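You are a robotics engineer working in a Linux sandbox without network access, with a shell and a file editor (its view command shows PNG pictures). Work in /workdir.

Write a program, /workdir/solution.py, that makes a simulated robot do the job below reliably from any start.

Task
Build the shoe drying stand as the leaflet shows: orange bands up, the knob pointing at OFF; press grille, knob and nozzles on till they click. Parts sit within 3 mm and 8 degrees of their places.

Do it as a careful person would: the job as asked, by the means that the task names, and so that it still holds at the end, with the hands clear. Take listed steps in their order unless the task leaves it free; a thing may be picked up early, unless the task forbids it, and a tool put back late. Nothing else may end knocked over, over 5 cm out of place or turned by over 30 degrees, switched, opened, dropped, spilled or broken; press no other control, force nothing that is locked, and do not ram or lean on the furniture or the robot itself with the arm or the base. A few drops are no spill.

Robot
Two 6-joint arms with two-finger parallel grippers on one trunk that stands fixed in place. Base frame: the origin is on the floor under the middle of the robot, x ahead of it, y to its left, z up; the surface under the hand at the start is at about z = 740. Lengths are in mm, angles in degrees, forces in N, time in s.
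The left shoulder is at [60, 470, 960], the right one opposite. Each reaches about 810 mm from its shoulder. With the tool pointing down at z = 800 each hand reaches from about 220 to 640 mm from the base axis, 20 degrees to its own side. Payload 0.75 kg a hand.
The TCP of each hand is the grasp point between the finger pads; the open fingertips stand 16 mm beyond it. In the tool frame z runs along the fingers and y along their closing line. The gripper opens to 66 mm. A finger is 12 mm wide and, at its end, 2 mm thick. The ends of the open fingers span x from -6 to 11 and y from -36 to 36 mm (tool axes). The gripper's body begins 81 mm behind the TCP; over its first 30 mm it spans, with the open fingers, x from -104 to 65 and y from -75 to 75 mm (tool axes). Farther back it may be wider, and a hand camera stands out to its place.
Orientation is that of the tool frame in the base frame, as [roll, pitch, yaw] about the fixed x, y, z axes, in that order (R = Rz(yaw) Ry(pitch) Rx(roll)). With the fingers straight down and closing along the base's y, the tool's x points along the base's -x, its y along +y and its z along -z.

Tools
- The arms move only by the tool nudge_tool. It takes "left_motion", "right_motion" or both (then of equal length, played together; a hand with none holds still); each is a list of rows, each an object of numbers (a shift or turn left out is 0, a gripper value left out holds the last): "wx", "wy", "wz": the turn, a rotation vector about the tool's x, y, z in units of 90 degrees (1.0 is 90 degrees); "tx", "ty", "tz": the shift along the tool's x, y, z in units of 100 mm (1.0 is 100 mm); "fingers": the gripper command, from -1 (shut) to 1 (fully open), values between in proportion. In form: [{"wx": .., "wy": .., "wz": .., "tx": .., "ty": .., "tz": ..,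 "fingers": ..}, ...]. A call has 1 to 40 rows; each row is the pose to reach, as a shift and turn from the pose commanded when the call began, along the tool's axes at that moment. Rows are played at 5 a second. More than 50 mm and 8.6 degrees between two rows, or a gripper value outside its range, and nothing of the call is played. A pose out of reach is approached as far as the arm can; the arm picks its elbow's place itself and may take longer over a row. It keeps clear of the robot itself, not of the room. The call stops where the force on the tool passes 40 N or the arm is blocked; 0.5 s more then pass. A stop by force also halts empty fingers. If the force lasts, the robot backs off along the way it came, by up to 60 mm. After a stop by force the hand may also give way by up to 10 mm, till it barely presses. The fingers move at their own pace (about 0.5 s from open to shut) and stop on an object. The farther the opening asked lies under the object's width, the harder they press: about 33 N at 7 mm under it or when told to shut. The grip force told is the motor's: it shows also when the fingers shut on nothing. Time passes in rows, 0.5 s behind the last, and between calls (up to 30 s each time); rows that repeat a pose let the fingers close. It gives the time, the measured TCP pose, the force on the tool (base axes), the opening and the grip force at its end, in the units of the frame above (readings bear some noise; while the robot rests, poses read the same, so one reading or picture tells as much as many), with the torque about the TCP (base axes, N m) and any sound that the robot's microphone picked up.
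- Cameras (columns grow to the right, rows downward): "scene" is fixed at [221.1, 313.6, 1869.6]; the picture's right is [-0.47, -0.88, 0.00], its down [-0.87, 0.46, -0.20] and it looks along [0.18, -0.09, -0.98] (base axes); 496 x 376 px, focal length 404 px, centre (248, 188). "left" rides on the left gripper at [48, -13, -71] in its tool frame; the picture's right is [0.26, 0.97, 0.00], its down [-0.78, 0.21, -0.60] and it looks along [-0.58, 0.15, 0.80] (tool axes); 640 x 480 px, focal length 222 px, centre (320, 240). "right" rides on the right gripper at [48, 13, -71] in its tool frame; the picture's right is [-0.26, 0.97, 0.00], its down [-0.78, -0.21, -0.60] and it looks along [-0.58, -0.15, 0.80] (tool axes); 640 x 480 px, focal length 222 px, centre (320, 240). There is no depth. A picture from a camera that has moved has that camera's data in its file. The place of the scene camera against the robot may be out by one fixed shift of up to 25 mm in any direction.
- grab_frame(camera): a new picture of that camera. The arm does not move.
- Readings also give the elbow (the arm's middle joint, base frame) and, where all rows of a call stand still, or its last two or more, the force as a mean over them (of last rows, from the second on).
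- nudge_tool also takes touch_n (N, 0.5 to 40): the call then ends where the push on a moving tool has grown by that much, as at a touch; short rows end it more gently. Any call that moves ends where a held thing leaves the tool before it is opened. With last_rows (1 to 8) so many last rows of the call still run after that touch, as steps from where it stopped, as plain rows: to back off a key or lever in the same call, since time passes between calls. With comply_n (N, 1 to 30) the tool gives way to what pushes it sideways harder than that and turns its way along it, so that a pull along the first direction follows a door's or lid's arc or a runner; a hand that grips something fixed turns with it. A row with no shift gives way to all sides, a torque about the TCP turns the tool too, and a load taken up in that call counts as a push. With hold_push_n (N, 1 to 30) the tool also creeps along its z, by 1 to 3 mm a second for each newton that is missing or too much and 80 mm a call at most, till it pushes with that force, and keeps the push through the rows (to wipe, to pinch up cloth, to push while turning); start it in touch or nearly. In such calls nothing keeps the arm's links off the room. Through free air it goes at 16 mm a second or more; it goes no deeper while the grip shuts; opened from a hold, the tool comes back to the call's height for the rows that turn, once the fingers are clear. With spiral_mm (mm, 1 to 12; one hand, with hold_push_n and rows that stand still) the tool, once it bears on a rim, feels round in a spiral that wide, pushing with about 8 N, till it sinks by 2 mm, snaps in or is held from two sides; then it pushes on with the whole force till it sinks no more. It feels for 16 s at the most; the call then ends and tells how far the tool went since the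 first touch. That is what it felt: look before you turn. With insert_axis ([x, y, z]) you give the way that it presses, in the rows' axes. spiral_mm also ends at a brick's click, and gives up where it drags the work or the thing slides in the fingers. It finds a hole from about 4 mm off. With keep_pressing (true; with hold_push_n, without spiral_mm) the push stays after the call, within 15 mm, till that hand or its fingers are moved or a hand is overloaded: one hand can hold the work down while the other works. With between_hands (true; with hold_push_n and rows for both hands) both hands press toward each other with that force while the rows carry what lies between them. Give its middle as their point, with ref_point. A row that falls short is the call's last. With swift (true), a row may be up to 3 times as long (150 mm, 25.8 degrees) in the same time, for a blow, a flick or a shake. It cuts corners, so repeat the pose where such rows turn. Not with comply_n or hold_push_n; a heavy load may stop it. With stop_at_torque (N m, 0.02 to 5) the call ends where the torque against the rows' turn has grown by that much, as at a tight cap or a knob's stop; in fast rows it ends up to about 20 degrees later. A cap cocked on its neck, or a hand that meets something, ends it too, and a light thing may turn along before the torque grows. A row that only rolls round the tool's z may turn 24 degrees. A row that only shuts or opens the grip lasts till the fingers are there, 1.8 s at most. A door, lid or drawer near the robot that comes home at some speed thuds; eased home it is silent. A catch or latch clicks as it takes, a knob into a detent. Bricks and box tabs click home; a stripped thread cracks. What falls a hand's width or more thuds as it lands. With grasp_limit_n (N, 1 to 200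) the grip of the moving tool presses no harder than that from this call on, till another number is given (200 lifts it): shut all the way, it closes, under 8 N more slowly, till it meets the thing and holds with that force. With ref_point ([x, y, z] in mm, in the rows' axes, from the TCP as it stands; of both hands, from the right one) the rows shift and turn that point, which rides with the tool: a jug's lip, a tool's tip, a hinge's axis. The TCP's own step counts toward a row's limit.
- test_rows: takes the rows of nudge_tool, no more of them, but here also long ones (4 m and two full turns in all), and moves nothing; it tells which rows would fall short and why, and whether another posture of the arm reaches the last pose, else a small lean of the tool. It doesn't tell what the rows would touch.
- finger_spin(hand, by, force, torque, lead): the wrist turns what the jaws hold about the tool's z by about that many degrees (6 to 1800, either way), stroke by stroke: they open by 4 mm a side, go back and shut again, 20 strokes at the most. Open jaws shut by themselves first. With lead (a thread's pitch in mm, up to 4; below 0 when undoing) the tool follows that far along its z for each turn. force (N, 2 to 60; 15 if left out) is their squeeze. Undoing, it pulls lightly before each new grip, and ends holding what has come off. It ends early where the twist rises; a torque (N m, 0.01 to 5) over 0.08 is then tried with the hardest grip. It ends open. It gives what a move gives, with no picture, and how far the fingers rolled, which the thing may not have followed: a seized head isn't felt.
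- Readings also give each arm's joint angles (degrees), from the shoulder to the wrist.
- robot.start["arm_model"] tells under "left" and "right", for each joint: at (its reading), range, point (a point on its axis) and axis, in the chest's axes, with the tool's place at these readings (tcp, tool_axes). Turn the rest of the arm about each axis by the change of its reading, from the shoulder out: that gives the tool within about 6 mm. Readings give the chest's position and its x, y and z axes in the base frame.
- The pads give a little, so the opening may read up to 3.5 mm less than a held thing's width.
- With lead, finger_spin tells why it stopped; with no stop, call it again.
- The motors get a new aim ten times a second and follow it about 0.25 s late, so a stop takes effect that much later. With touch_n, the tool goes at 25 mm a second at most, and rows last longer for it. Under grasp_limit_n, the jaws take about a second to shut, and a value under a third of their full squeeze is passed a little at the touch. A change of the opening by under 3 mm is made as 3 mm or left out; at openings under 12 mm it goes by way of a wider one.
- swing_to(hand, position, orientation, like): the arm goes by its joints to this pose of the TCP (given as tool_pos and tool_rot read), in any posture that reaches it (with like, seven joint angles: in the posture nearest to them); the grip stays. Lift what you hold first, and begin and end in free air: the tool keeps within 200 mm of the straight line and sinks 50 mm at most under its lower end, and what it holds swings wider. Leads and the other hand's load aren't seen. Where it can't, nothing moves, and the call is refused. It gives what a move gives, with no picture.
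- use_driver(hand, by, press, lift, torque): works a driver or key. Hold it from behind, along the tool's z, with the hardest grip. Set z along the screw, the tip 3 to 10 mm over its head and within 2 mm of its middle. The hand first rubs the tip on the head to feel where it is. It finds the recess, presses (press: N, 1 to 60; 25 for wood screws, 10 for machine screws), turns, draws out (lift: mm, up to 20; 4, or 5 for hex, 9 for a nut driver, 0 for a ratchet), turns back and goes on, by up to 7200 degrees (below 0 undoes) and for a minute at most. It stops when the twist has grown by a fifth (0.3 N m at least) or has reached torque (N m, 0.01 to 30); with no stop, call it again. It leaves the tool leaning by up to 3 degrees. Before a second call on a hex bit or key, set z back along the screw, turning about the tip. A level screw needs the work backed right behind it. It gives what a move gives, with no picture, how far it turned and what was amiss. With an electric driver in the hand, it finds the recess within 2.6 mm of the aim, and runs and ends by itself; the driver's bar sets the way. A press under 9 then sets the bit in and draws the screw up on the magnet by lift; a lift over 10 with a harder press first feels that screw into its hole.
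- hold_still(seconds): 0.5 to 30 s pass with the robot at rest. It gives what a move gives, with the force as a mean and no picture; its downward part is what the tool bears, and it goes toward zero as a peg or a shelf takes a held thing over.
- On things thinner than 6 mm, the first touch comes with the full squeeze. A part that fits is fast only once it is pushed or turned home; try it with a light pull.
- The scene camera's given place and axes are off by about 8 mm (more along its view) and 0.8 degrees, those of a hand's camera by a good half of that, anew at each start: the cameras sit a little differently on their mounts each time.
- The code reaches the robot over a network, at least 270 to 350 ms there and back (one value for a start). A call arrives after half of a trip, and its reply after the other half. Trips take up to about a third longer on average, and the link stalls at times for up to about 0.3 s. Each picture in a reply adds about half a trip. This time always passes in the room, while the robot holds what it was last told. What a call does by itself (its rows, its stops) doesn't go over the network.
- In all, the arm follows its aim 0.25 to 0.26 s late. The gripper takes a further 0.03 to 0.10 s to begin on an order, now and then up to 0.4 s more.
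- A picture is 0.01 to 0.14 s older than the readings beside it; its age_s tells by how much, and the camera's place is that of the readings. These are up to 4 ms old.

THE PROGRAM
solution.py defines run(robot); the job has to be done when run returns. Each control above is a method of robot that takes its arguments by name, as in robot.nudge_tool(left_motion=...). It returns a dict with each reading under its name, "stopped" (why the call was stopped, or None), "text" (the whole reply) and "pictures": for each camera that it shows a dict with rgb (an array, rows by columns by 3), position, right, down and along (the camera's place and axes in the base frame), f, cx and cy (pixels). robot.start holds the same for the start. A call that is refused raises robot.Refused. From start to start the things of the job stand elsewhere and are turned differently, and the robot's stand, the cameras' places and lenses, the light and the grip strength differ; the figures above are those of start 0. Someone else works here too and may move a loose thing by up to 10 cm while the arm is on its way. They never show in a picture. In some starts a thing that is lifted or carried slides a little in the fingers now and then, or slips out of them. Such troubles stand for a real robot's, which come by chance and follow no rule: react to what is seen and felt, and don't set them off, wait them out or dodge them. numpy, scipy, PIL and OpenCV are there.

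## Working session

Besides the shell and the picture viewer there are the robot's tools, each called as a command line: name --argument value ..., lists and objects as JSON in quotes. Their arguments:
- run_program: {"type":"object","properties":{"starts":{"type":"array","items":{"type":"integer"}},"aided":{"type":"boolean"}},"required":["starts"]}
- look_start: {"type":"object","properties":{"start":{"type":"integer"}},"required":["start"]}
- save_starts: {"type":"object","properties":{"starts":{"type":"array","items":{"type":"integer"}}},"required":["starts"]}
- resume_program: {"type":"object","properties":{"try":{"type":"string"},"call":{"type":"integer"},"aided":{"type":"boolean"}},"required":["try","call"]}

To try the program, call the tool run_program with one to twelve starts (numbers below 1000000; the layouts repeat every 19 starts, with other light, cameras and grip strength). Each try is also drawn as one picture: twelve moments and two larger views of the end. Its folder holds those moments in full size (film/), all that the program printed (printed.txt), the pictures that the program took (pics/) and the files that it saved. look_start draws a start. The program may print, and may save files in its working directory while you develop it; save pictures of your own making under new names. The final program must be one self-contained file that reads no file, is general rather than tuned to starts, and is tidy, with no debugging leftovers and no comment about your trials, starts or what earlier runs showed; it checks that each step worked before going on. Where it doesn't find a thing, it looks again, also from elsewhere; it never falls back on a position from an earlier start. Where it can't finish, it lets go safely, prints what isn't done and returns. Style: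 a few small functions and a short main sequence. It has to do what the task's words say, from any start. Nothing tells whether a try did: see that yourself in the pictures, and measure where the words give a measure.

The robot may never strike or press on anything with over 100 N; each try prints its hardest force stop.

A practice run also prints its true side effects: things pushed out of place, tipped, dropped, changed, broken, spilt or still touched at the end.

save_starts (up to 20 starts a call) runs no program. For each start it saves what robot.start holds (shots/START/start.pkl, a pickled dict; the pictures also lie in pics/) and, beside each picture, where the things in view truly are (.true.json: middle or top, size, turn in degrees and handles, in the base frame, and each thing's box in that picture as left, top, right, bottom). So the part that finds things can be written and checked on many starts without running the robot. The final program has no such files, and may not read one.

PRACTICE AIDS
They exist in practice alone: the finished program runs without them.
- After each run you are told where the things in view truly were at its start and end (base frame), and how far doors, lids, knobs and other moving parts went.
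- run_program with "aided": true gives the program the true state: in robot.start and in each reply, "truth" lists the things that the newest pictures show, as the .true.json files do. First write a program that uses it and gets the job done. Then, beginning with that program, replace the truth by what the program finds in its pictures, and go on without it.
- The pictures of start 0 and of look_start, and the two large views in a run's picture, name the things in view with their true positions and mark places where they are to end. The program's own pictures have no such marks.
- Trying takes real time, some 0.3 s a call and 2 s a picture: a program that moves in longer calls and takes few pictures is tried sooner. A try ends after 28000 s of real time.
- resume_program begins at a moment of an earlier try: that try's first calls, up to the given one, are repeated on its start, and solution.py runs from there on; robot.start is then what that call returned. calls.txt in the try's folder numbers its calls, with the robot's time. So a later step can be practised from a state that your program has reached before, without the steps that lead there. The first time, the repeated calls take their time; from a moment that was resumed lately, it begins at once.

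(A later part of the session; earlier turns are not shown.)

```bash
cd /workdir && cat src/i_work.py
```

```text
# ---------------------------------------------------------------- the work

class Hook(NamedTuple):
    """How a part is led in. Tilted, it comes down off centre and is swept back at a height over the mouth, so that
    its low edge catches the rim. Start and sweep count toward the low side. From the depth on it is in."""
    tilt: float
    start: float
    sweep: float
    height: float
    depth: float = 3.2


HOOKS = {FILTER: Hook(9, -4, 2.5, 0), GRILLE: Hook(12, 5, -3, 1), KNOB: Hook(20, 5.5, -3.5, -1.3),
         CUP: Hook(10, 4, -2.5, -0.3), SHORT_TUBE: Hook(10, 4, -2.5, -0.3), LONG_TUBE: Hook(10, 4, -2.5, -0.3),
         CEDAR: Hook(10, -3.5, 2.5, 0), NOZZLE: Hook(12.5, 6, -7, 0.2, 2.3)}
ASIDES = (0, 0, 0, 1.3, -1.3, -2.4, 2.4, 0)
# The parts that click, and how far over home they begin to resist.
SNUG = {GRILLE: 1.5, KNOB: 1, NOZZLE: 6}


class Builder:
    """What the arms do on the table."""

    def __init__(self, robot):
        self.arms, self.table, self.rounds = [Arm(robot, side) for side in REST], None, 0
        self.moved = []  # the things that were moved out of the way, once for each time
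        self.origin = None  # the poses of the held part and of the tool at the pick, till the part is in its seat
        self.presses, self.felt_home = 0, False  # of the part at the seat that is being filled

    @property
    def clicked(self):
        return sum(arm.snaps for arm in self.arms) > 0

    def obstacles(self, arm):
        return self.table.things(arm.held) if self.table else []

    def travel(self, arm, tool, **more):
        load = carry(arm.grip, arm.held.kind.corners) if arm.held else None
        arm.follow(route(arm.model, arm.tool, tool, arm.gap if arm.held else OPEN, self.obstacles(arm), load), **more)

    def rest(self, arm):
        if math.dist(arm.tool[:3, 3], REST[arm.side][:3, 3]) > 80:
            self.travel(arm, REST[arm.side])

    def look_around(self):
        """Takes pictures of the whole table, from other places in each round."""
        views, aside = [], carry(spin(140 * self.rounds), np.array([35 * (self.rounds > 0), 0, 0]))
        self.rounds += 1
        for arm, other in (self.arms, self.arms[::-1]):
            self.rest(other)
            for *place, heading, lean, roll in OUTLOOKS[arm.side]:
                tools = np.array([shifted(pointing(heading, lean, roll), place + aside + UP * lift) for lift in range(0, 160, 20)])
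                with suppress(Trouble):
                    self.travel(arm, tools[np.argmax(hand_clearance(tools, OPEN, self.obstacles(arm)) > 30)], fingers=1.0)
                    views.append(arm.look())
        return views

    def survey(self):
        for arm in self.arms[::-1]:
            arm.swing(REST[arm.side])
        views = self.look_around()
        self.table = Table(views)
        for _ in range(2):
            if any(map(self.table.missing, PLAINEST_FIRST)):
                views += self.look_around()
                self.table.search_all(views)

    def choose(self, seat):
        """The part for a seat: one that is on it already, else the one that leaves the shortest ways."""
        table = self.table
        if table.stale or table.missing(seat.kind):
            table.take_stock(self.look_around(), seat)
        parts = table.parts(seat.kind)
        if not parts:
            raise Trouble(f"no {seat.kind.name} is in sight")
        ways = [[math.dist(table.seat_pose(other)[:2, 3], part.middle[:2]) ** 2 for part in parts] for other in table.open_seats(seat.kind)]
        return table.at_seat(seat) or parts[linear_sum_assignment(ways)[1][0]]

    def next_move(self, part, seat, spots, direct=True):
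        move = plan(self.arms, part, self.table.seat_pose(seat, 8), self.table.things(part), spots, direct)
        note("=====", part.kind.name, move.arm.side, move.final, move.cost, angle(-(part.pose @ move.grasp)[:3, 2], UP), angle(-(move.goal @ move.grasp)[:3, 2], UP))
        if not np.isfinite(move.cost):
            raise Trouble(f"no grasp of the {part.kind.name} leads to its place")
        move.arm.failures += [part.pose @ move.grasp, move.goal @ move.grasp]
        return move

    def lose(self, part, why):
        self.table.loose.remove(part)
        self.table.blanks.append(part.middle)
        raise Trouble(f"the {part.kind.name} {why}")

    def pick(self, move):
        arm, part, kind = move.arm, move.part, move.part.kind
        self.rest(self.arms[arm is self.arms[0]])
        self.travel(arm, drawn_back(part.pose @ move.grasp, HOVER), fingers=gripper_value(opening(kind)))
        for height in (25, 0):
            view, turns = arm.look(), kind is KNOB or abs(part.pose[2, 2]) < 0.9
            part.put(part.pose, (0, 0, 10 * turns, 5, 5, 0))
            score = fit_closely([view], part, (6, 4, 2), self.table.things())
            note("refit", part.error[2:5], score)
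            rival = settle([view], kind, [part.pose], self.table.things(part))[0] if score < FOUND else 0
            if score < max(0.1, rival - 0.15) or np.linalg.norm(part.error[2:5]) > 10:
                self.lose(part, "is not where it was")
            arm.glide(drawn_back(part.pose @ move.grasp, height), speed=0.3 + height / 100)
            arm.home_in(drawn_back(part.pose @ move.grasp, height), 1.7 + height / 15, 3)
        miss = (arm.tool - part.pose @ move.grasp)[:3, 3]  # dev
        arm.set_fingers(0)
        note("closed", miss, arm.gap)
        if not arm.pinches(kind):
            self.lose(part, "was missed by the fingers")
        grip = inverse(arm.tool) @ part.pose
        arm.held, arm.grip, self.origin = part, shifted(grip, (0, -carry(grip, kind.middle)[1], 0)), (part.pose, arm.tool)

    def measure_grip(self, arm):
        """Finds how the part sits between the fingers, also if it has slid; gives the picture."""
        view, part, things = arm.look(), arm.held, self.obstacles(arm)
        if not arm.pinches(part.kind):
            raise Trouble(f"the {part.kind.name} has slipped")
        best, slides = (-1, arm.grip), (0, 6, *np.arange(-6, -7 - part.kind.height / 4, -7))
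        for slide, pivot in product(slides, (0, -12, 12, -25, 25)):
            part.put(shifted(arm.tool @ pose(turn=(0, pivot, 0)) @ arm.grip, UP * slide),
                     (1.5, 5, 1.5 + 3 * (part.kind is KNOB), 3, 1.5, 3), arm.tool)
            score = fit_closely([view], part, (10, 7, 5, 3, 2), things) - 0.08 * bool(slide or pivot) - 0.002 * abs(slide)
            best = max(best, (score, inverse(arm.tool) @ part.pose), key=lambda pair: pair[0])
            if score > 0.75:
                break
        change = best[1] @ inverse(arm.grip)  # dev
        note("in hand", turn_of(change), change[:3, 3], best[0], slide, pivot)
        arm.grip = best[1]
        part.put(arm.tool @ arm.grip)
        return view

    def carry_to(self, arm, tool):
        """Travels with the held part and measures it anew; gives the picture, or None if it has swung in the fingers."""
        axis = arm.grip[:3, 2]
        self.travel(arm, tool)
        view = self.measure_grip(arm)
        return view if angle(axis, arm.grip[:3, 2]) < 6 else None

    def let_go(self, arm, kind):
        """Opens the fingers round a part, rises and gives a picture of it."""
        arm.held = None
        arm.set_fingers(opening(kind))
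        arm.glide(drawn_back(arm.tool, HOVER), speed=1)
        return arm.look()

    def put_down(self, arm, where):
        part = arm.held
        for _ in range(3):
            where = best_turn(arm, where, self.obstacles(arm))
            if self.carry_to(arm, shifted(where @ inverse(arm.grip), UP * 30)):
                break
        arm.glide(shifted(where @ inverse(arm.grip), -UP), speed=0.25)
        part.put(shifted(where, (arm.tool @ arm.grip - where)[:3, 3] * (1, 1, 0)))
        view = self.let_go(arm, part.kind)
        score, rested = settle([view], part.kind, [part.pose], self.table.things(part))
        note("rests", rested.middle - part.middle, score)
        if score > FOUND:
            part.put(rested.pose)

    def set_aside(self, part, thing, distance):
        """Moves a part to a spot at this distance from the thing, at the least."""
        table = self.table
        seat = min(table.open_seats(part.kind), key=lambda seat: table.off_seat(part, seat)[0])
        move = self.next_move(part, seat, table.spots[thing.distance(table.spots + 20 * UP) > distance], direct=False)
        self.pick(move)
        self.put_down(move.arm, move.goal)
        del move.arm.failures[-2:]

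    def slide_base(self, goal):
        """Draws the base along the table by an inner spigot, which is as big as a cedar insert."""
        stand, handles = self.table.stand, [pose((*place, DECK)) for place in SPIGOTS[1:3]]
        costs = np.array([sum(hold_costs(self.arms, CEDAR, place.pose @ handle, [place, *self.table.things(stand)])
                              for place in (stand, goal)) for handle in handles])
        handle, side, *index = np.unravel_index(costs.argmin(), costs.shape)
        if np.isinf(costs.min()):
            raise Trouble("the base cannot be slid")
        arm, grasp = self.arms[side], handles[handle] @ grasps(CEDAR)[tuple(index)]
        note("slide", arm.side, costs.min(), angle(-grasp[:3, 2], UP))
        self.rest(self.arms[1 - side])
        self.travel(arm, drawn_back(stand.pose @ grasp, HOVER), fingers=gripper_value(opening(CEDAR)))
        self.table.stale = True
        for place in (stand, goal):
            arm.glide(place.pose @ grasp, speed=0.2)
            arm.home_in(place.pose @ grasp, 2, 3)
            arm.set_fingers(0)
        note("slid", (arm.tool - goal.pose @ grasp)[:3, 3], arm.gap)
        stand.put(goal.pose)
        self.let_go(arm, CEDAR)

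    def make_room(self, part):
        """Moves one thing that shuts in this part, or the base if it shuts in any; tells whether there was such a thing."""
        table, goal = self.table, None
        if self.moved.count(table.stand) < 2 and not any(seat.kind in TUBES for seat in table.seated):
            goal = better_stand(self.arms, table.stand, table.stand_home, table.leaflet, [other for other in table.loose if other.pose[2, 3] < TABLE + 35])
        if goal:
            things = [*touching(goal, table.loose), table.stand]
        else:
            things = blockers(self.arms, part, table.things(*table.loose), [other for other in table.loose if other is not part])
        for thing in things:
            if self.moved.count(thing) < 2:
                self.moved.append(thing)
                if thing is table.stand:
                    self.slide_base(goal)
                else:
                    self.set_aside(thing, goal or part, 45 if goal else 130)
                return True
        return False

    def hook_pose(self, arm, seat, turn, way, aside, height, along=0.0, share=1.0):
        """The tool's pose that holds the part at a height over the mouth, off centre, with a share of its tilt."""
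        foot, across = self.table.seat_pose(seat, seat.mouth - seat.home + height) @ turn, np.cross(UP, way)
        return nudged(foot, np.r_[share * HOOKS[seat.kind].tilt * across, along * way + aside * across]) @ inverse(arm.grip)

    def tilt_way(self, arm, seat, turn):
        """The way to tilt the part: toward or from the shoulder, where the arm is stiff, if there is room for that."""
        inward, swings = (arm.model.shoulder - self.table.seat_pose(seat))[:3, 3] * (1, 1, 0), np.arange(-180, 180, 20)
        ways = [carry(spin(swing), inward / np.linalg.norm(inward)) for swing in swings]
        tools = np.array([self.hook_pose(arm, seat, turn, way, 0, -3, share=share) for share in (1, 0) for way in ways])
        room = hand_clearance(tools, arm.gap, self.obstacles(arm)).reshape(2, -1).min(0)
        costs = strain(arm.model.joints_for(tools)).reshape(2, -1).max(0) + np.where(room > -1.5, np.maximum(6 - room, 0), np.inf)
        best = np.argmin(costs + 4 * np.sin(np.radians(swings)) ** 2)
        note("tilt", swings[best], costs[best], room[best])
        if np.isinf(costs[best]):
            raise Trouble(f"the {seat.kind.name} is held badly")
        return ways[best]

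    def lead_in(self, arm, seat, turn):
        """Hooks the tilted part over the rim of its seat and rights it, each time a little aside, till it is in."""
        def foot():  # dev
            d = (arm.tool @ arm.grip - self.table.seat_pose(seat, seat.mouth - seat.home))[:3, 3]  # dev
            return np.array([d @ way, d @ np.cross(UP, way), d[2]]).round(1)  # dev
        (_, start, sweep, _, depth), felt = HOOKS[seat.kind], 0
        for count, aside in enumerate(ASIDES):
            above = self.table.seat_pose(seat, 8)
            if seat.kind is not KNOB:
                turn = inverse(above) @ best_turn(arm, above @ turn, self.obstacles(arm))
            way, height = self.tilt_way(arm, seat, turn), HOOKS[seat.kind].height + count % 2 * np.clip(felt, -2, 0)
            at = partial(self.hook_pose, arm, seat, turn, way, aside)
            if not (view := self.carry_to(arm, at(26))):
                continue
            self.table.refit_stand([view], seat)
            arm.glide(at(20, 0.3 * start), at(10, 0.3 * start), at(6, start), speed=0.25)
            a = foot()  # dev
            arm.glide(at(height + 0.5, start), at(height, sweep), speed=0.1)
            b = foot()  # dev
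            arm.glide(at(height - 2.8, 0.8 * sweep, 0.7), at(-6, 0.4 * sweep, 0.1), at(-7, 0, 0), speed=0.2)
            note("HOOK", seat.kind.name, aside, a, b, foot(), "IN" if foot()[2] < -depth else "FAIL")
            felt = (arm.tool @ arm.grip)[2, 3] - TABLE - seat.mouth
            if felt < -depth:
                return
            arm.glide(shifted(arm.tool, UP * 14), speed=0.4)
        self.table.stale = True
        raise Trouble(f"the {seat.kind.name} does not go in")

    def turn_to_off(self, arm, seat):
        """Turns the knob on its shaft till it is seen to point at OFF."""
        for _ in range(4):
            self.measure_grip(arm)
            miss = turn_of(self.table.seat_pose(seat) @ inverse(arm.held.pose))[2]
            note("knob off by", miss)
            if abs(miss) < 1.5:
                break
            arm.glide(nudged(arm.held.pose, np.r_[0, 0, miss, 0, 0, 0]) @ inverse(arm.grip), speed=0.2)

    def push_home(self, arm, seat):
        """Presses harder and harder till the part clicks or is as low as it should be, or the fingers slide along it."""
        def proud():
            return (arm.tool @ arm.grip)[2, 3] - TABLE - seat.home

        with suppress(Trouble):
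            arm.glide(shifted(arm.tool, -UP * max(proud() - SNUG.get(seat.kind, 0), 0)), speed=0.2)
            note("down", proud())
            for force in (16, 22, 27, 32, 32) if seat.kind in SNUG else (5, 10, 16):
                if not self.clicked:
                    arm.press(force)
                    note("pressed", force, self.clicked, proud())
                if self.clicked or proud() < (-4 if seat.kind in SNUG else 2.3):
                    break
            if self.clicked and seat.kind is NOZZLE:
                arm.press(force - 2)  # it clicks a little before the end of its way
                note("after", proud())
        self.felt_home = proud() < 2.3

    def inspect(self, arm, part, seat):
        """Leaves a part on its seat, and believes only what a new picture shows of it."""
        view = self.let_go(arm, part.kind)
        self.table.loose.remove(part)
        self.table.find_on_seat([view], seat)

    def press_on_top(self, part, seat):
        """Presses a part that is on its seat with the tips of the nearly shut fingers, which cannot slide along it."""
        where = self.table.seat_pose(seat, SNUG[seat.kind] + 2)
        tools = np.array([shifted(pointing(heading, lean, roll), carry(where, 2 * seat.kind.middle)) @ pose((4 if roll else -8, 0, -16))
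                          for heading in TURNS for lean in LEANS[1:11] for roll in ROLLS])
        costs = tool_costs(self.arms, tools, 10, self.table.things(part))
        side, best = np.unravel_index(costs.argmin(), costs.shape)
        arm, tool = self.arms[side], tools[best]
        note("on top", arm.side, costs.min(), angle(-tool[:3, 2], UP))
        self.presses += 1
        if np.isfinite(costs.min()):
            self.rest(self.arms[1 - side])
            self.travel(arm, shifted(tool, UP * 40), fingers=gripper_value(10))
            arm.glide(shifted(tool, UP * 14), speed=0.3)
            arm.home_in(shifted(tool, UP * 14), 1.5, 3)
            arm.grip = inverse(tool) @ shifted(where, -2 * UP)
            self.push_home(arm, seat)
            arm.glide(shifted(arm.tool, UP * 15))
            self.inspect(arm, part, seat)

    def put_on(self, part, seat):
        """Brings a part to its seat, by way of other spots if need be, presses it home and looks at it."""
        for _ in range(6):
            move, tumbled = self.next_move(part, seat, self.table.spots), part.tumbled
            self.pick(move)
            if move.final:
                break
            self.put_down(move.arm, move.goal)
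            del move.arm.failures[-2:]
            if tumbled and (part.kind is CUP or not part.tumbled):  # which way it now stands is in doubt: search anew
                return self.table.loose.remove(part)
        else:
            raise Trouble(f"the {part.kind.name} cannot be brought to its place")
        arm = move.arm
        if not self.table.on_seat(part, seat):
            self.presses, self.felt_home = 0, False
            self.lead_in(arm, seat, inverse(self.table.seat_pose(seat, 8)) @ move.goal)
        self.origin = None
        del arm.failures[-2:]
        if seat.kind is KNOB:
            self.turn_to_off(arm, seat)
        self.presses += 1
        self.push_home(arm, seat)
        part.put(arm.tool @ arm.grip)
        self.inspect(arm, part, seat)

    def sits_home(self, part, seat):
        """Seen from above, a part's height is vague; so the picture decides alone only where pressing has not."""
        aside, up, turn = self.table.off_seat(part, seat)
        if seat.kind is KNOB and turn > min(3 + 2 * self.presses, 8):
            return False
        if self.clicked if seat.kind in SNUG else self.felt_home:
            return aside < 6 and up < 11 and turn < 10
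        return aside < 3.5 and up < 2.8 and turn < 7 and self.presses > 3 * (seat.kind in SNUG)

    def put_back(self, arm):
        """Puts the held part back where it was taken up, as it rested there or else as it sits in the hand."""
        where, tool = self.origin
        for rights in (True, False, False):
            with suppress(*SETBACKS):
                arm.glide(raised(arm.model, arm.tool, arm.tool[2, 3] + 30))
                if rights and where[2, 3] < TABLE + 35:
                    return self.put_down(arm, where)
                if not arm.held:
                    return
                lowest = carry(tool @ arm.grip, arm.held.kind.corners)[:, 2].min()
                self.travel(arm, shifted(tool, UP * (max(TABLE - lowest, 0) + 30)))
                return arm.glide(shifted(tool, UP * max(TABLE - lowest, 0)), speed=0.25)

    def free_hands(self):
        """After trouble: puts back what is still held, opens the hands and draws them up."""
        for arm in self.arms:
            if arm.held and arm.gap > 4 and self.origin:
                self.put_back(arm)
            self.table.loose = [part for part in self.table.loose if part is not arm.held]
            arm.held = None
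            with suppress(Trouble):
                arm.set_fingers(max(arm.gap + 16, 50))
                arm.glide(raised(arm.model, arm.tool, min(arm.tool[2, 3] + 90, 1060)))
                if arm.stopped:
                    arm.swing(tool_reading(arm.reply, arm.side))

    def mount(self, seat):
        """Goes on till a part is seen home on the seat."""
        table, self.presses, self.felt_home = self.table, 0, False
        for arm in self.arms:
            arm.snaps = 0
        for _ in range(16):
            try:
                part = self.choose(seat)
                if self.sits_home(part, seat):
                    table.loose.remove(part)
                    table.seated[seat] = Thing(seat.kind, table.seat_pose(seat))
                    return
                if seat.kind in SNUG and self.presses % 2 and not self.clicked and table.on_seat(part, seat):
                    self.press_on_top(part, seat)
                elif not self.make_room(part):
                    self.put_on(part, seat)
                if any(arm.stopped for arm in self.arms):
                    self.free_hands()
            except SETBACKS as trouble:
                note("TROUBLE", trouble, "" if isinstance(trouble, Trouble) else __import__("traceback").format_exc())
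                print(f"Trying again: {trouble}.")
                self.free_hands()
        raise Trouble(f"a {seat.kind.name} could not be fitted")


def run(robot):
    builder, done = Builder(robot), 0
    try:
        builder.survey()
        for seat in SEATS:
            builder.mount(seat)
            done += 1
        print("The stand is built.")
    except SETBACKS as trouble:
        print(f"Stopped: {trouble}. Not fitted: {', '.join(seat.kind.name for seat in SEATS[done:])}.")
    for arm in builder.arms:
        with suppress(Trouble):
            builder.rest(arm)
```

```bash
cd /workdir && cat src/h_bench.py src/g_plan.py src/b_things.py
```

```text
# ---------------------------------------------------------------- the table

class Seat(NamedTuple):
    """A part's place on the base: the height of its foot where it first meets the rim, and when it is home."""
    kind: Kind
    place: tuple
    mouth: float
    home: float


TUBES, TUBE_FOOT = (SHORT_TUBE, SHORT_TUBE, LONG_TUBE, LONG_TUBE), DECK + 4
TUBE_TOPS = [(place, TUBE_FOOT + kind.height) for place, kind in zip(SPIGOTS, TUBES)]
SEATS = [Seat(FILTER, WELL, 54, DECK), Seat(GRILLE, WELL, 54, DECK), Seat(KNOB, SHAFT, 58, DECK + 1),
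         *(Seat(CUP, place, SPIGOT_TOP, DECK) for place in SPIGOTS),
         *(Seat(kind, place, SPIGOT_TOP, TUBE_FOOT) for place, kind in zip(SPIGOTS, TUBES)),
         *(Seat(CEDAR, place, top, top - 15.3) for place, top in TUBE_TOPS),
         *(Seat(NOZZLE, place, top, top - 17.5) for place, top in TUBE_TOPS)]
OFF = -90  # the way from the shaft to the word OFF, in the base's own frame
PLAINEST_FIRST = (CUP, LONG_TUBE, FILTER, KNOB, CEDAR, NOZZLE, SHORT_TUBE, GRILLE)
# Where each hand looks from: x, y, z, heading, lean and roll.
OUTLOOKS = {"left": ((310, 640, 980, 30, 0, 40), (330, 700, 990, 20, 0, 0), (470, 750, 980, -30, 20, 140),
                     (520, 640, 980, 10, 15, -75), (400, 480, 970, 0, -10, 60), (490, 380, 980, -30, 25, -110),
                     (540, 400, 980, -10, 10, -140), (300, 330, 990, -60, 15, -20), (440, 230, 950, 10, 20, 10),
                     (380, 60, 990, -50, 0, -50), (480, 300, 950, -70, 20, 30), (540, 130, 970, -35, 30, 140)),
            "right": ((300, -290, 990, 20, 0, 0), (330, -230, 980, -40, 25, -140), (520, -230, 980, 25, 15, 70),
                      (400, -90, 970, 45, -10, -70), (530, -70, 980, 40, 25, -140), (490, -20, 950, 20, 30, -30),
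                      (440, 80, 970, 55, 35, 10), (290, 30, 990, 65, 15, 70), (380, 20, 970, 80, 20, 150),
                      (450, -150, 950, 70, 20, 30))}


class Table:
    """What is known of the things on the table."""

    def __init__(self, views):
        self.stand = calibrate(views)
        self.leaflet, self.loose, self.seated, self.blanks, self.stale = find_leaflet(views, self.stand), [], {}, [], False
        self.search_all(views)
        x, y, _ = np.transpose([thing.middle for thing in self.things(self.leaflet)])
        self.spots = grid((find_edge(views, x.min() + 20) + 60, x.max()), (y.min() + 20, y.max() - 20), 30, 0).reshape(-1, 3)
        self.stand_home = self.stand.middle

    def things(self, *but):
        return [thing for thing in (self.stand, self.leaflet, *self.loose, *self.seated.values()) if thing not in but]

    def parts(self, kind):
        return [part for part in self.loose if part.kind is kind]

    def open_seats(self, kind):
        return [seat for seat in SEATS if seat.kind is kind and seat not in self.seated]

    def missing(self, kind):
        return len(self.open_seats(kind)) - len(self.parts(kind))

    def seat_pose(self, seat, lift=0):
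        return self.stand.pose @ pose((*seat.place, seat.home + lift), (0, 0, OFF))

    def off_seat(self, part, seat):
        """How far a part is from sitting home: aside and up in mm, and turned in degrees."""
        local = inverse(self.seat_pose(seat)) @ part.pose
        x, y, z = carry(local, part.kind.middle) - part.kind.middle
        return math.hypot(x, y), z, np.linalg.norm(turn_of(local)) if part.kind is KNOB else angle(local[:3, 2], UP)

    def at_seat(self, seat):
        """The loose part, if any, that is on the seat or on the base right beside it."""
        return next((part for part in self.parts(seat.kind) if self.off_seat(part, seat)[0] < 40), None)

    def on_seat(self, part, seat):
        aside, up, turn = self.off_seat(part, seat)
        return aside < 5 and up < seat.mouth - seat.home - 3 and turn < 15

    def doubt(self, part):
        """Far from the base, or where a close look found nothing, a candidate is less likely to be real."""
        far = max(math.dist(part.middle, self.stand.middle) - 520, 0)
        return far / 500 + 0.2 * sum(math.dist(part.middle, place) < 25 for place in self.blanks)

    def search(self, views, kind, ways, floors):
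        if self.missing(kind):
            known = self.things()
            found = [(score - 0.05 * (way != ways[0]), part) for way in ways for floor in floors
                     for score, part in candidates(views, kind, way, known, floor)]
            self.loose += choose_best(found, self.missing(kind), known, self.doubt)
            note("search", kind.name, np.array(sorted((s for s, _ in found), reverse=True)[:7]), self.missing(kind))

    def search_all(self, views):
        """Searches for the missing parts, resting as they are laid out."""
        for kind in PLAINEST_FIRST:
            self.search(views, kind, ["lying" if kind is NOZZLE else "upright"], [0])

    def find_on_seat(self, views, seat):
        """Counts a part as there if the views show it on this seat, whether it is home or not."""
        parts = [Thing(seat.kind, self.seat_pose(seat, lift)) for lift in np.arange(0, seat.mouth - seat.home + 3, 4)]
        for part in parts:
            part.put(part.pose, (2, 2, 5, 2, 2, 2))
        scores = [fit_closely(views, part, (4, 3, 2), self.things()) - 0.02 * i for i, part in enumerate(parts)]
        note("on seat", np.array(scores), np.array(self.off_seat(parts[np.argmax(scores)], seat)))
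        if max(scores) > (0.47 if seat.kind is GRILLE else 0.25):  # the bare well looks much like the grille
            self.loose.append(parts[np.argmax(scores)])

    def refit_stand(self, views, seat, reaches=(8, 6, 4, 2)):
        """Fits the base, with all that sits on it, to the views; what is at the seat counts threefold."""
        parts = [part for part in (self.stand, *self.seated.values()) if part.kind is not NOZZLE]
        patches = [(carry(inverse(self.stand.pose) @ part.pose, points), colour) for part in parts for points, colour in part.kind.patches]
        patches += 2 * [patch for patch in patches if math.dist(patch[0].mean(0)[:2], seat.place) < 10]
        whole = Thing(Kind("stand", patches, [BOX]), self.stand.pose)
        whole.put(whole.pose, np.multiply((0, 0, 0.7, 2, 2, 0), (reaches[0] / 8) ** 2), self.stand.pose @ pose((*seat.place, 0)))
        fit(views, [whole], reaches, self.things())
        self.stand.put(whole.pose)
        for seat, part in self.seated.items():
            part.put(self.seat_pose(seat))
        note("stand", whole.error[2:5], support(views, whole, self.things()))

    def take_stock(self, views, seat):
        """Finds the base again, keeps the loose parts that are still where they were, and searches for the others."""
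        found = max(find_stand(views), key=lambda stand: stand.pose[:3, 0] @ self.stand.pose[:3, 0])
        note("base again", support(views, found), support(views, self.stand), (found.pose - self.stand.pose)[:2, 3])
        if support(views, found) > support(views, self.stand) + 0.1:
            self.stand.put(found.pose)
        self.refit_stand(views, seat, (15, 10, 6, 4, 2))
        self.stale = False
        self.loose = [part for part in self.loose if support(nearest(views, part.middle, 5), part, self.things()) > FOUND - 0.1]
        if self.missing(seat.kind) and not self.at_seat(seat):
            self.find_on_seat(nearest(views, self.seat_pose(seat)[:3, 3], 6), seat)
        for kind in PLAINEST_FIRST:
            self.search(views, kind, ["upright", "lying", "upside down"], [0, DECK])
        for part in self.loose:
            if part.kind in HOLLOW:
                tell_ends(nearest(views, part.middle, 6), part, self.things(part))

# ---------------------------------------------------------------- planning a move

LEANS, ROLLS, TURNS = (0, 12, 21, *range(27, 51, 3), 51, 57, *range(63, 145, 9), 160, 180), (0, 180), range(0, 360, 10)
# Where the pads take a part: how high on it, how far the fingertips reach past that point, and at what cost.
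HOLDS = {FILTER: ((14, 6, 0), (16, 4, 1), (16.5, 2, 4)), GRILLE: ((15, 9, 0), (19, 5, 1), (21, 2, 4), (9, 5, 4)),
         KNOB: ((12, 7, 0), (15, 4, 1), (16, 2, 4), (7, 5, 4)), CUP: ((13.5, 8, 0), (14, 4, 1), (9, 2, 4)),
         CEDAR: ((24, 6, 0), (26, 4, 1), (15, 6, 2)),
         SHORT_TUBE: ((62, 15, 0), (78, 7, 1)), LONG_TUBE: ((100, 15, 0), (122, 7, 1)), NOZZLE: ((23, 13, 0), (30, 5, 1), (12, 5, 1.5), (24, 2, 3))}
HOVER = 70


@lru_cache
def grasps(kind):
    """Tool poses in the part's frame, by hold, lean, roll and turn about the part's axis."""
    return np.array([[[[shifted(pointing(turn, lean, roll), UP * height) @ pose((-1.5, 0, depth - 16)) for turn in TURNS]
                       for roll in ROLLS] for lean in LEANS] for height, depth, _ in HOLDS[kind]])


def opening(kind):
    return min(OPEN, 2 * kind.radius + 16)


def tool_costs(arms, tools, gap, things):
    """The cost of working at each tool pose, for each arm; without things, their nearness is left out."""
    low, high = (np.array([strain(arm.model.joints_for(drawn_back(tools, lift))) for arm in arms]) for lift in (0, HOVER))
    costs = np.maximum(low, 0.7 * high) + 1.5 * (1 + tools[:, 2, 2]) + 15 * tools[:, 2, 1] ** 2
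    if things is not None:
        usable = np.isfinite(costs).any(0)
        room = hand_clearance(tools[usable], gap, things)
        costs[:, usable] += np.where(room > -3, 6 * np.maximum(1 - room / 14, 0) ** 2 + 3 * np.maximum(3 - room, 0), np.inf)
    return costs


def hold_costs(arms, kind, where, things=None, firmness=1.0):
    """The cost of each grasp of a part at this pose, for each arm; those like one that has failed cost more."""
    tools = where @ grasps(kind)
    usable = (tools[..., 2, 2] < 0.05) & (abs(tools[..., 2, 1]) < 0.7)
    costs = np.full((len(arms), *usable.shape), np.inf)
    costs[:, usable] = tool_costs(arms, tools[usable], opening(kind), things)
    for cost, arm in zip(costs, arms):
        for tool in arm.failures:
            cost += 3 * np.exp(-(((tools - tool) * (1.6, 1.6, 1.6, 0.02)) ** 2).sum((-1, -2)))
    return costs + firmness * np.array(HOLDS[kind])[:, 2, None, None, None]


def best_turn(arm, where, things, turns=range(-180, 180, 10)):
    """The pose for the held part, turned about the upright as far as the way that it sits in the hand asks for."""
    kind = arm.held.kind
    poses = np.array([nudged(where @ pose(kind.middle), np.r_[0, 0, turn, 0, 0, 0]) @ pose(-kind.middle) for turn in turns])
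    costs = tool_costs([arm], poses @ inverse(arm.grip), opening(kind), things)[0] + np.minimum(0.1 * np.abs(turns), 3)
    note("best turn", turns[costs.argmin()], costs.min())
    if np.isinf(costs.min()):
        raise Trouble(f"the {kind.name} is held badly")
    return poses[costs.argmin()]


def best_carry(picks, drops, keyed):
    """The cheapest pair of grasps that hold the part alike, if keyed in their turn too: its cost, and the index of each."""
    costs = picks + (drops if keyed else drops.min(-1, keepdims=True))
    pick = np.unravel_index(costs.argmin(), costs.shape)
    return costs[pick], pick, pick if keyed else (*pick[:-1], drops[pick[:-1]].argmin())


class Move(NamedTuple):
    arm: Arm
    part: Thing
    grasp: np.ndarray
    goal: np.ndarray
    final: bool
    cost: float


def plan(arms, part, seat, things, spots, direct=True):
    """The next move of a part: onto its seat if one arm may and can do that well, else to a spot from where one can."""
    kind, keyed = part.kind, part.kind is KNOB and not part.tumbled
    picks, seats = hold_costs(arms, kind, part.pose, things), hold_costs(arms, kind, seat, things, 2.5)
    options = [(*best_carry(picks, seats + (0 if direct and not part.tumbled else np.inf), keyed), seat)]

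    def by_way_of(where, obstacles):
        stops = hold_costs(arms, kind, where, obstacles)
        cost, pick, drop = best_carry(picks, stops, keyed)
        return cost + best_carry(stops, seats, keyed)[0] + 1.5 + 12 * Thing(kind, where).tumbled, pick, drop, where

    if options[0][0] > picks.min() + seats.min() + 2:
        shoulders = np.array([arms[costs.reshape(2, -1).min(1).argmin()].model.shoulder[:3, 3] for costs in (picks, seats)])
        room = np.min([thing.distance(spots + 20 * UP) for thing in things], axis=0) - kind.size
        merit = np.minimum(room, 60) - np.maximum(np.linalg.norm(spots[:, None] - shoulders, axis=2).max(1), 520) / 2
        ways = ["lying"] if kind is NOZZLE else ["upright", "lying"] if part.tumbled else ["upright"]
        stops = [pose(spots[i], (0, 0, yaw)) @ resting(kind, way) for i in np.argsort(-merit + 1000 * (room < 12))[:14]
                 if room[i] >= 12 for way in ways for yaw in (range(0, 360, 30) if way == "lying" or keyed else [0])]
        for hope, *_, where in sorted((by_way_of(where, None) for where in stops), key=lambda option: option[0])[:40]:
            if hope > min(option[0] for option in options) - 0.4:
                break
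            options.append(by_way_of(where, things))
    cost, pick, drop, where = min(options, key=lambda option: option[0])
    grasp = grasps(kind)[pick[1:]]
    return Move(arms[pick[0]], part, grasp, where @ grasps(kind)[drop[1:]] @ inverse(grasp), where is seat, cost)


def blockers(arms, part, fixed, others):
    """The other parts that lie in the way of the part's best grasp, if no grasp among them is nearly as good."""
    bare = hold_costs(arms, part.kind, part.pose, fixed)
    if hold_costs(arms, part.kind, part.pose, fixed + others).min() <= bare.min() + 6:
        return []
    points, radii = hand_points(round(opening(part.kind)))
    points = carry(part.pose @ grasps(part.kind)[np.unravel_index(bare.argmin(), bare.shape)[1:]], points)
    return [other for other in others if (other.distance(points) - radii).min() < 10]


def touching(stand, things):
    return [thing for thing in things if stand.distance(carry(thing.pose, thing.kind.corners)).min() < 15]


def better_stand(arms, stand, home, leaflet, parts):
    """The base at a place close to its home where it does not shut a part in; None if it may stay."""
    def trouble(place, part):
        return min(hold_costs(arms, part.kind, part.pose, [place, leaflet]).min(), 30)

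    def total(place):
        return sum(trouble(place, part) for part in hard) + 2 * len(touching(place, parts)) + math.dist(place.middle, home) / 20

    costs = {part: trouble(stand, part) for part in parts}
    if max(costs.values()) < 13:
        return None
    hard = [part for part in parts if costs[part] > 5]
    shifts = [(x, y, 0) for x, y in product(range(-39, 40, 13), repeat=2) if math.hypot(x, y) < 42]
    places = [Thing(STAND, shifted(stand.pose, home - stand.middle + shift)) for shift in shifts]
    best = min((place for place in places if not touching(place, [leaflet])), key=total, default=stand)
    note("better stand", best.middle - stand.middle, total(best), total(stand))
    return best if total(best) < total(stand) - 6 else None

# ---------------------------------------------------------------- things

# The edge of a patch is where this mix of red, green and blue drops.
CONTRAST = {"blue": (-1, 0, 1), "not blue": (1, 0, -1), "orange": (1, 0, -1), "yellow": (0.5, 0.5, -1),
            "red": (1, -1, 0), "not red": (0, 0.5, 0.5), "white": (0.6, 0.5, -0.1), "dark": (-0.3, -0.4, -0.3)}


def lathe(profile, middle=(0, 0), corners=32):
    """Points on the rings of a turned shape; the profile holds (radius, height) pairs."""
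    around = np.linspace(0, 2 * np.pi, corners, endpoint=False)
    return np.array([(middle[0] + r * math.cos(a), middle[1] + r * math.sin(a), z)
                     for r, z in profile for a in around])


def block(*sections):
    """Points on the edges of a shape with oblong sections (x from, x to, y from, y to, z)."""
    return np.array([point for x0, x1, y0, y1, z in sections for t in np.linspace(0, 1, 2 + int((x1 - x0) / 40))
                     for point in ((x0 + t * (x1 - x0), y0, z), (x0 + t * (x1 - x0), y1, z))], float)


def faces(points):
    return np.unique(ConvexHull(points).equations.round(3), axis=0)


class Kind:
    """A shape: convex patches of one colour each, the first few as marks to spot it by, and the convex solids that it fills."""

    def __init__(self, name, patches, solids, opaque=True, marks=1):
        self.name, self.patches, self.marks, self.opaque, self.colour = name, patches, patches[:marks], opaque, patches[0][1]
        self.solids = [faces(points) for points in solids]
        self.corners = np.concatenate(solids)
        self.radius = np.hypot(*self.corners[:, :2].T).max()
        self.height = self.corners[:, 2].max()
        self.middle = np.array([0, 0, self.height / 2])
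        self.size = np.linalg.norm(self.corners - self.middle, axis=1).max()


def turned(name, colour, profile, *details, **more):
    return Kind(name, [(lathe(profile), colour), *details], [lathe(profile, corners=16)], **more)


def tube(name, height):
    """A tube may be as grey as the table, so it is also spotted by its bore and its band, which counts double."""
    band, bore = (lathe([(16.3, height - 24.5), (16.3, height - 17)]), "orange"), (lathe([(12.8, height)]), "dark")
    return turned(name, "dark", [(15.6, 0), (15.6, height)], bore, band, band, marks=3)


FILTER = turned("filter", "yellow", [(17, 0), (18, 1), (18, 18), (17, 19)])
GRILLE = turned("grille", "dark", [(26, 0), (26, 22.3), (24.5, 23.8)])
POINTER = block((1.5, 13.5, -1.4, 1.4, 18.7)), "not red"
KNOB = turned("knob", "red", [(13.6, 0), (13, 17.5), (12, 18.5)], POINTER, (lathe([(3.3, 0)]), "dark"))
CUP = turned("drip cup", "blue", [(24.5, 0), (28.2, 15)], (lathe([(13, 2)]), "not blue"), opaque=False)
SHORT_TUBE, LONG_TUBE = tube("short tube", 85), tube("long tube", 130)
CEDAR = turned("cedar insert", "orange", [(10.5, 0), (11.9, 1.5), (11.9, 28.5), (10.5, 30)])
NOZZLE = turned("nozzle", "white", [(20.5, 0), (20.7, 33), (18, 44), (13.2, 53.6), (7.1, 57), (3.1, 58)],
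                (lathe([(16.5, 0)]), "dark"))
SLOT = np.array([(r, side, z) for r, z in ((20.6, 34.5), (18.4, 44.4), (14.2, 52)) for side in (-1, 1)])
# A nozzle's twelve slots, for each turn that they may stand at.
SLOTS = [[(carry(spin(first + step), half), "dark") for step in range(0, 360, 30) for half in (SLOT[:4], SLOT[2:])]
         for first in range(0, 30, 2)]

DECK, SPIGOT_TOP = 45.5, 75.8
SPIGOTS, WELL, SHAFT = [(x, 32) for x in (-132, -44, 44, 132)], (-88, -40), (88, -40)
BOX = block((-162, 162, -67, 67, 0), (-170, 170, -75, 75, 8), (-170, 170, -75, 75, 41), (-165, 165, -70, 70, DECK))
POSTS = [lathe([(12.3, DECK), (12.3, 73), (11, SPIGOT_TOP)], middle, 20) for middle in SPIGOTS]
POSTS.append(lathe([(3, DECK), (3, 57.3), (2.3, 58)], SHAFT, 12))
STAND = Kind("base", [(BOX, "white"), (lathe([(18.4, 54)], WELL), "dark"), *((post, "dark") for post in POSTS)],
             [BOX, *POSTS, lathe([(22.3, DECK), (22.3, 54)], WELL, 12)])
EASEL = block((-210, 210, 0, 190, 0), (-210, 210, 74, 170, 129), (-210, 210, 148, 150, 258))
PLATFORM = [block((-100, 185, -640, 640, -100), (-100, 185, -640, 640, 120)),
            *(lathe([(90, 0), (90, 250)], (60, y), 8) for y in (-470, 470))]
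ROBOT = Kind("robot", [(PLATFORM[0], "dark")], PLATFORM, opaque=False)
LEAFLET = Kind("leaflet", [(EASEL, "white")], [EASEL])


class Thing:
    def __init__(self, kind, where):
        self.kind, self.patches = kind, kind.patches
        self.put(where)

    def put(self, where, spread=(0, 0, 20, 20, 20, 0), anchor=None):
        """Sets the pose, and how far a fit may turn and shift it about the anchor."""
        self.anchor = pose(carry(where, self.kind.middle)) if anchor is None else anchor
        self.local = inverse(self.anchor) @ where
        self.pose, self.spread, self.error = where, np.maximum(spread, 1e-3), np.zeros(6)

    def correct(self, step):
        self.error = self.error + step
        self.pose = self.anchor @ pose(self.error[3:], self.error[:3]) @ self.local

    def motions(self):
        return twists(self.anchor[:3, :3], carry(self.anchor, self.error[3:]))

    @property
    def middle(self):
        return carry(self.pose, self.kind.middle)

    @property
    def tumbled(self):
        return self.kind is not NOZZLE and self.pose[2, 2] < 0.9

    @property
    def any_shade(self):
        """Whether what lies behind it may be lighter as well as darker: off the table, or on a nozzle's shady side."""
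        return self.kind is NOZZLE or self.pose[2, 3] > TABLE + 35

    def distance(self, points):
        """How far the points lie outside the thing, at the least."""
        local = (points - self.pose[:3, 3]) @ self.pose[:3, :3]
        return np.min([(local @ solid[:, :3].T + solid[:, 3]).max(-1) for solid in self.kind.solids], axis=0)

    def hides(self, points, eye):
        """Whether the thing lies between each point and the eye."""
        rays, hidden = eye - points, np.zeros(len(points), bool)
        near = np.linalg.norm(np.cross(rays, self.middle - eye), axis=1) < self.kind.size * np.linalg.norm(rays, axis=1)
        if self.kind.opaque and near.any():
            starts, rays = (points[near] - self.pose[:3, 3]) @ self.pose[:3, :3], rays[near] @ self.pose[:3, :3]
            for solid in self.kind.solids:
                rates = rays @ solid[:, :3].T + 1e-9
                crossings = -(starts @ solid[:, :3].T + solid[:, 3] + 0.6) / rates
                enters = np.where(rates < 0, crossings, 0).max(1, initial=0)
                hidden[near] |= enters < np.where(rates > 0, crossings, 1).min(1, initial=1)
        return hidden
```

```bash
cd /workdir && grep -v "joints allow" runs/027_start47/log.txt | awk '$1>=395 && $1<=500' | cut -c1-240; cat t44.py
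```

```text
397 t978 on seat [0.57 0.55 0.54 0.5  0.3 ] [0.47 1.36 0.12]
397 t978 ===== nozzle left True 0.90 39.00 51.00
400 t991 refit [-1.09 -0.77  0.  ] 0.79
402 t994 refit [-0.1   0.12 -0.14] 0.79
404 t998 closed [ 1.38 -0.25  0.08] 38.30
404 t998 best turn 0 0.57
404 t998 tilt -180 1.69 4.31
406 t1004 in hand [0.35 0.98 0.82] [-0.36  0.34  0.05] 0.73 -20.00 25
406 t1004 stand [-0.25 -0.44  0.19] 0.53
409 t1017 HOOK nozzle 0 [6.1 0.3 6.1] [-4.6  0.1  0. ] [ 1.3  0.4 -3.6] IN
410 t1019 down 8.36
411 t1021    >> heard: snap
412 t1023 pressed 16 True -0.11
414 t1027 after -0.48
417 t1030 on seat [0.85 0.81 0.21 0.19 0.13 0.08] [ 0.77 -1.09  1.94]
417 t1030 ===== nozzle left False 10.55 37.18 36.00
419 t1038 refit [0.56 0.55 0.15] 0.77
421 t1040 refit [-0.1  -0.01 -0.31] 0.82
423 t1045 closed [-0.33  0.16  0.27] 39.70
423 t1045 best turn 0 0.49
426 t1056 in hand [-0.21  0.49 -0.14] [-0.08 -0.17  1.28] 0.79 0 0
430 t1062 rests [ 3.28  0.38 -0.  ] 0.68
430 t1062 ===== nozzle left True 0.90 42.00 48.00
432 t1069 refit [ 0.32 -0.28  0.07] 0.81
435 t1073 refit [ 0.16 -0.04  0.08] 0.72
437 t1077 closed [ 0.53  0.43 -0.14] 39.70
437 t1077 best turn 0 0.52
437 t1077 tilt -180 0.81 5.19
439 t1085 in hand [-1.07 -0.64 -0.36] [-1.54  0.18  0.16] 0.72 -20.00 25
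439 t1085 stand [-0.01  0.25  0.27] 0.61
442 t1098 HOOK nozzle 0 [ 5.3 -0.7  5.3] [-4.8 -0.5  1.2] [ 0.6  0.6 -4.6] IN
443 t1099 down 8.93
445 t1103 pressed 16 False 5.70
446 t1105    >> heard: snap
447 t1107 pressed 22 True -0.68
449 t1111 after -0.99
452 t1114 on seat [0.75 0.74 0.28 0.14 0.09 0.03] [ 0.59 -0.55  0.36]
452 t1114 ===== nozzle left True 0.90 39.00 51.00
454 t1124 refit [-1.24 -0.72  0.37] 0.78
456 t1127 refit [ 0.76  0.23 -0.13] 0.78
460 t1134 closed [ 0.25 -0.5   0.86] 38.10
460 t1134 best turn 0 0.56
460 t1134 tilt 0 0.66 5.34
462 t1141 in hand [ 0.51  0.57 -0.11] [-0.57  0.17 -0.19] 0.66 -20.00 25
462 t1141 stand [ 0.01 -0.6   0.17] 0.41
465 t1153 HOOK nozzle 0 [ 6.  -0.5  4.1] [-6.5  0.1 -0.3] [-1.1  1.1 -4.6] IN
466 t1155 down 12.10
468 t1159 pressed 16 False 5.19
469 t1161    >> heard: snap
470 t1162 pressed 22 True -0.79
472 t1166 after -0.96
475 t1170 on seat [0.82 0.8  0.49 0.19 0.11 0.02] [ 1.31 -1.09  2.32]
475 t1170 ===== nozzle left True 1.06 27.00 63.00
477 t1178 refit [-0.66 -0.2   0.2 ] 0.74
479 t1180 refit [ 0.07 -0.09 -0.33] 0.75
481 t1185 closed [ 1.04 -0.9   0.09] 38.10
481 t1185 best turn 0 0.83
481 t1185 tilt -180 0.12 5.89
483 t1192 in hand [-0.23 25.82 -0.27] [10.7  -2.68  8.61] 0.07 -20.00 25
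483 t1192 best turn 0 2.42
483 t1192 tilt -180 0.92 10.62
485 t1198 in hand [ 0.33 -4.22 -0.12] [ 0.01 -0.56 -0.12] 0.17 -20.00 25
485 t1198 stand [ 0.08  0.74 -0.86] 0.57
488 t1210 HOOK nozzle 0 [ 6.3 -1.4  5.7] [-7.2  0.3  0. ] [-0.6 -0.6 -6.9] IN
489 t1211 down 6.11
491 t1215 pressed 16 False 1.42
493 t1219 pressed 22 False -8.22
496 t1222 on seat [ 0.12  0.09  0.07  0.02 -0.01 -0.05] [0.32 0.08 1.22]
# t44.py RUN n n n ... : plain pictures
from lib import *
r=surveyed(sys.argv[1]); ns=[int(x) for x in sys.argv[2:]]
ns=[min(s for s in r.shots if s>=n) for n in ns]
sheet([r.calls[n-1][2]['pictures'][r.calls[n-1][1]['camera']]['rgb'].astype(np.uint8) for n in ns],4,'/tmp/a.png',0.56,ns)
```

```bash
cd /workdir && rm -f /tmp/a.png && python t44.py 027_start47 476 478 482 484 495 462 439 406 2>&1 | tail -3; sed -n 474,497p runs/027_start47/calls.txt | cut -c1-200
```

```text
474 1169.6 s nudge_tool
475 1169.9 s grab_frame
476 1177.6 s nudge_tool
477 1177.9 s grab_frame
478 1180.2 s nudge_tool
479 1180.5 s grab_frame
480 1182.8 s nudge_tool
481 1184.6 s nudge_tool
482 1191.5 s nudge_tool
483 1191.8 s grab_frame
484 1197.8 s nudge_tool
485 1198.1 s grab_frame
486 1203.9 s nudge_tool
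487 1206.5 s nudge_tool
488 1209.9 s nudge_tool
489 1211.3 s nudge_tool
490 1213.8 s nudge_tool
491 1215.2 s nudge_tool
492 1217.7 s nudge_tool
493 1219.1 s nudge_tool
494 1220.3 s nudge_tool
495 1222.3 s nudge_tool
496 1222.7 s grab_frame
497 1230.5 s nudge_tool
```

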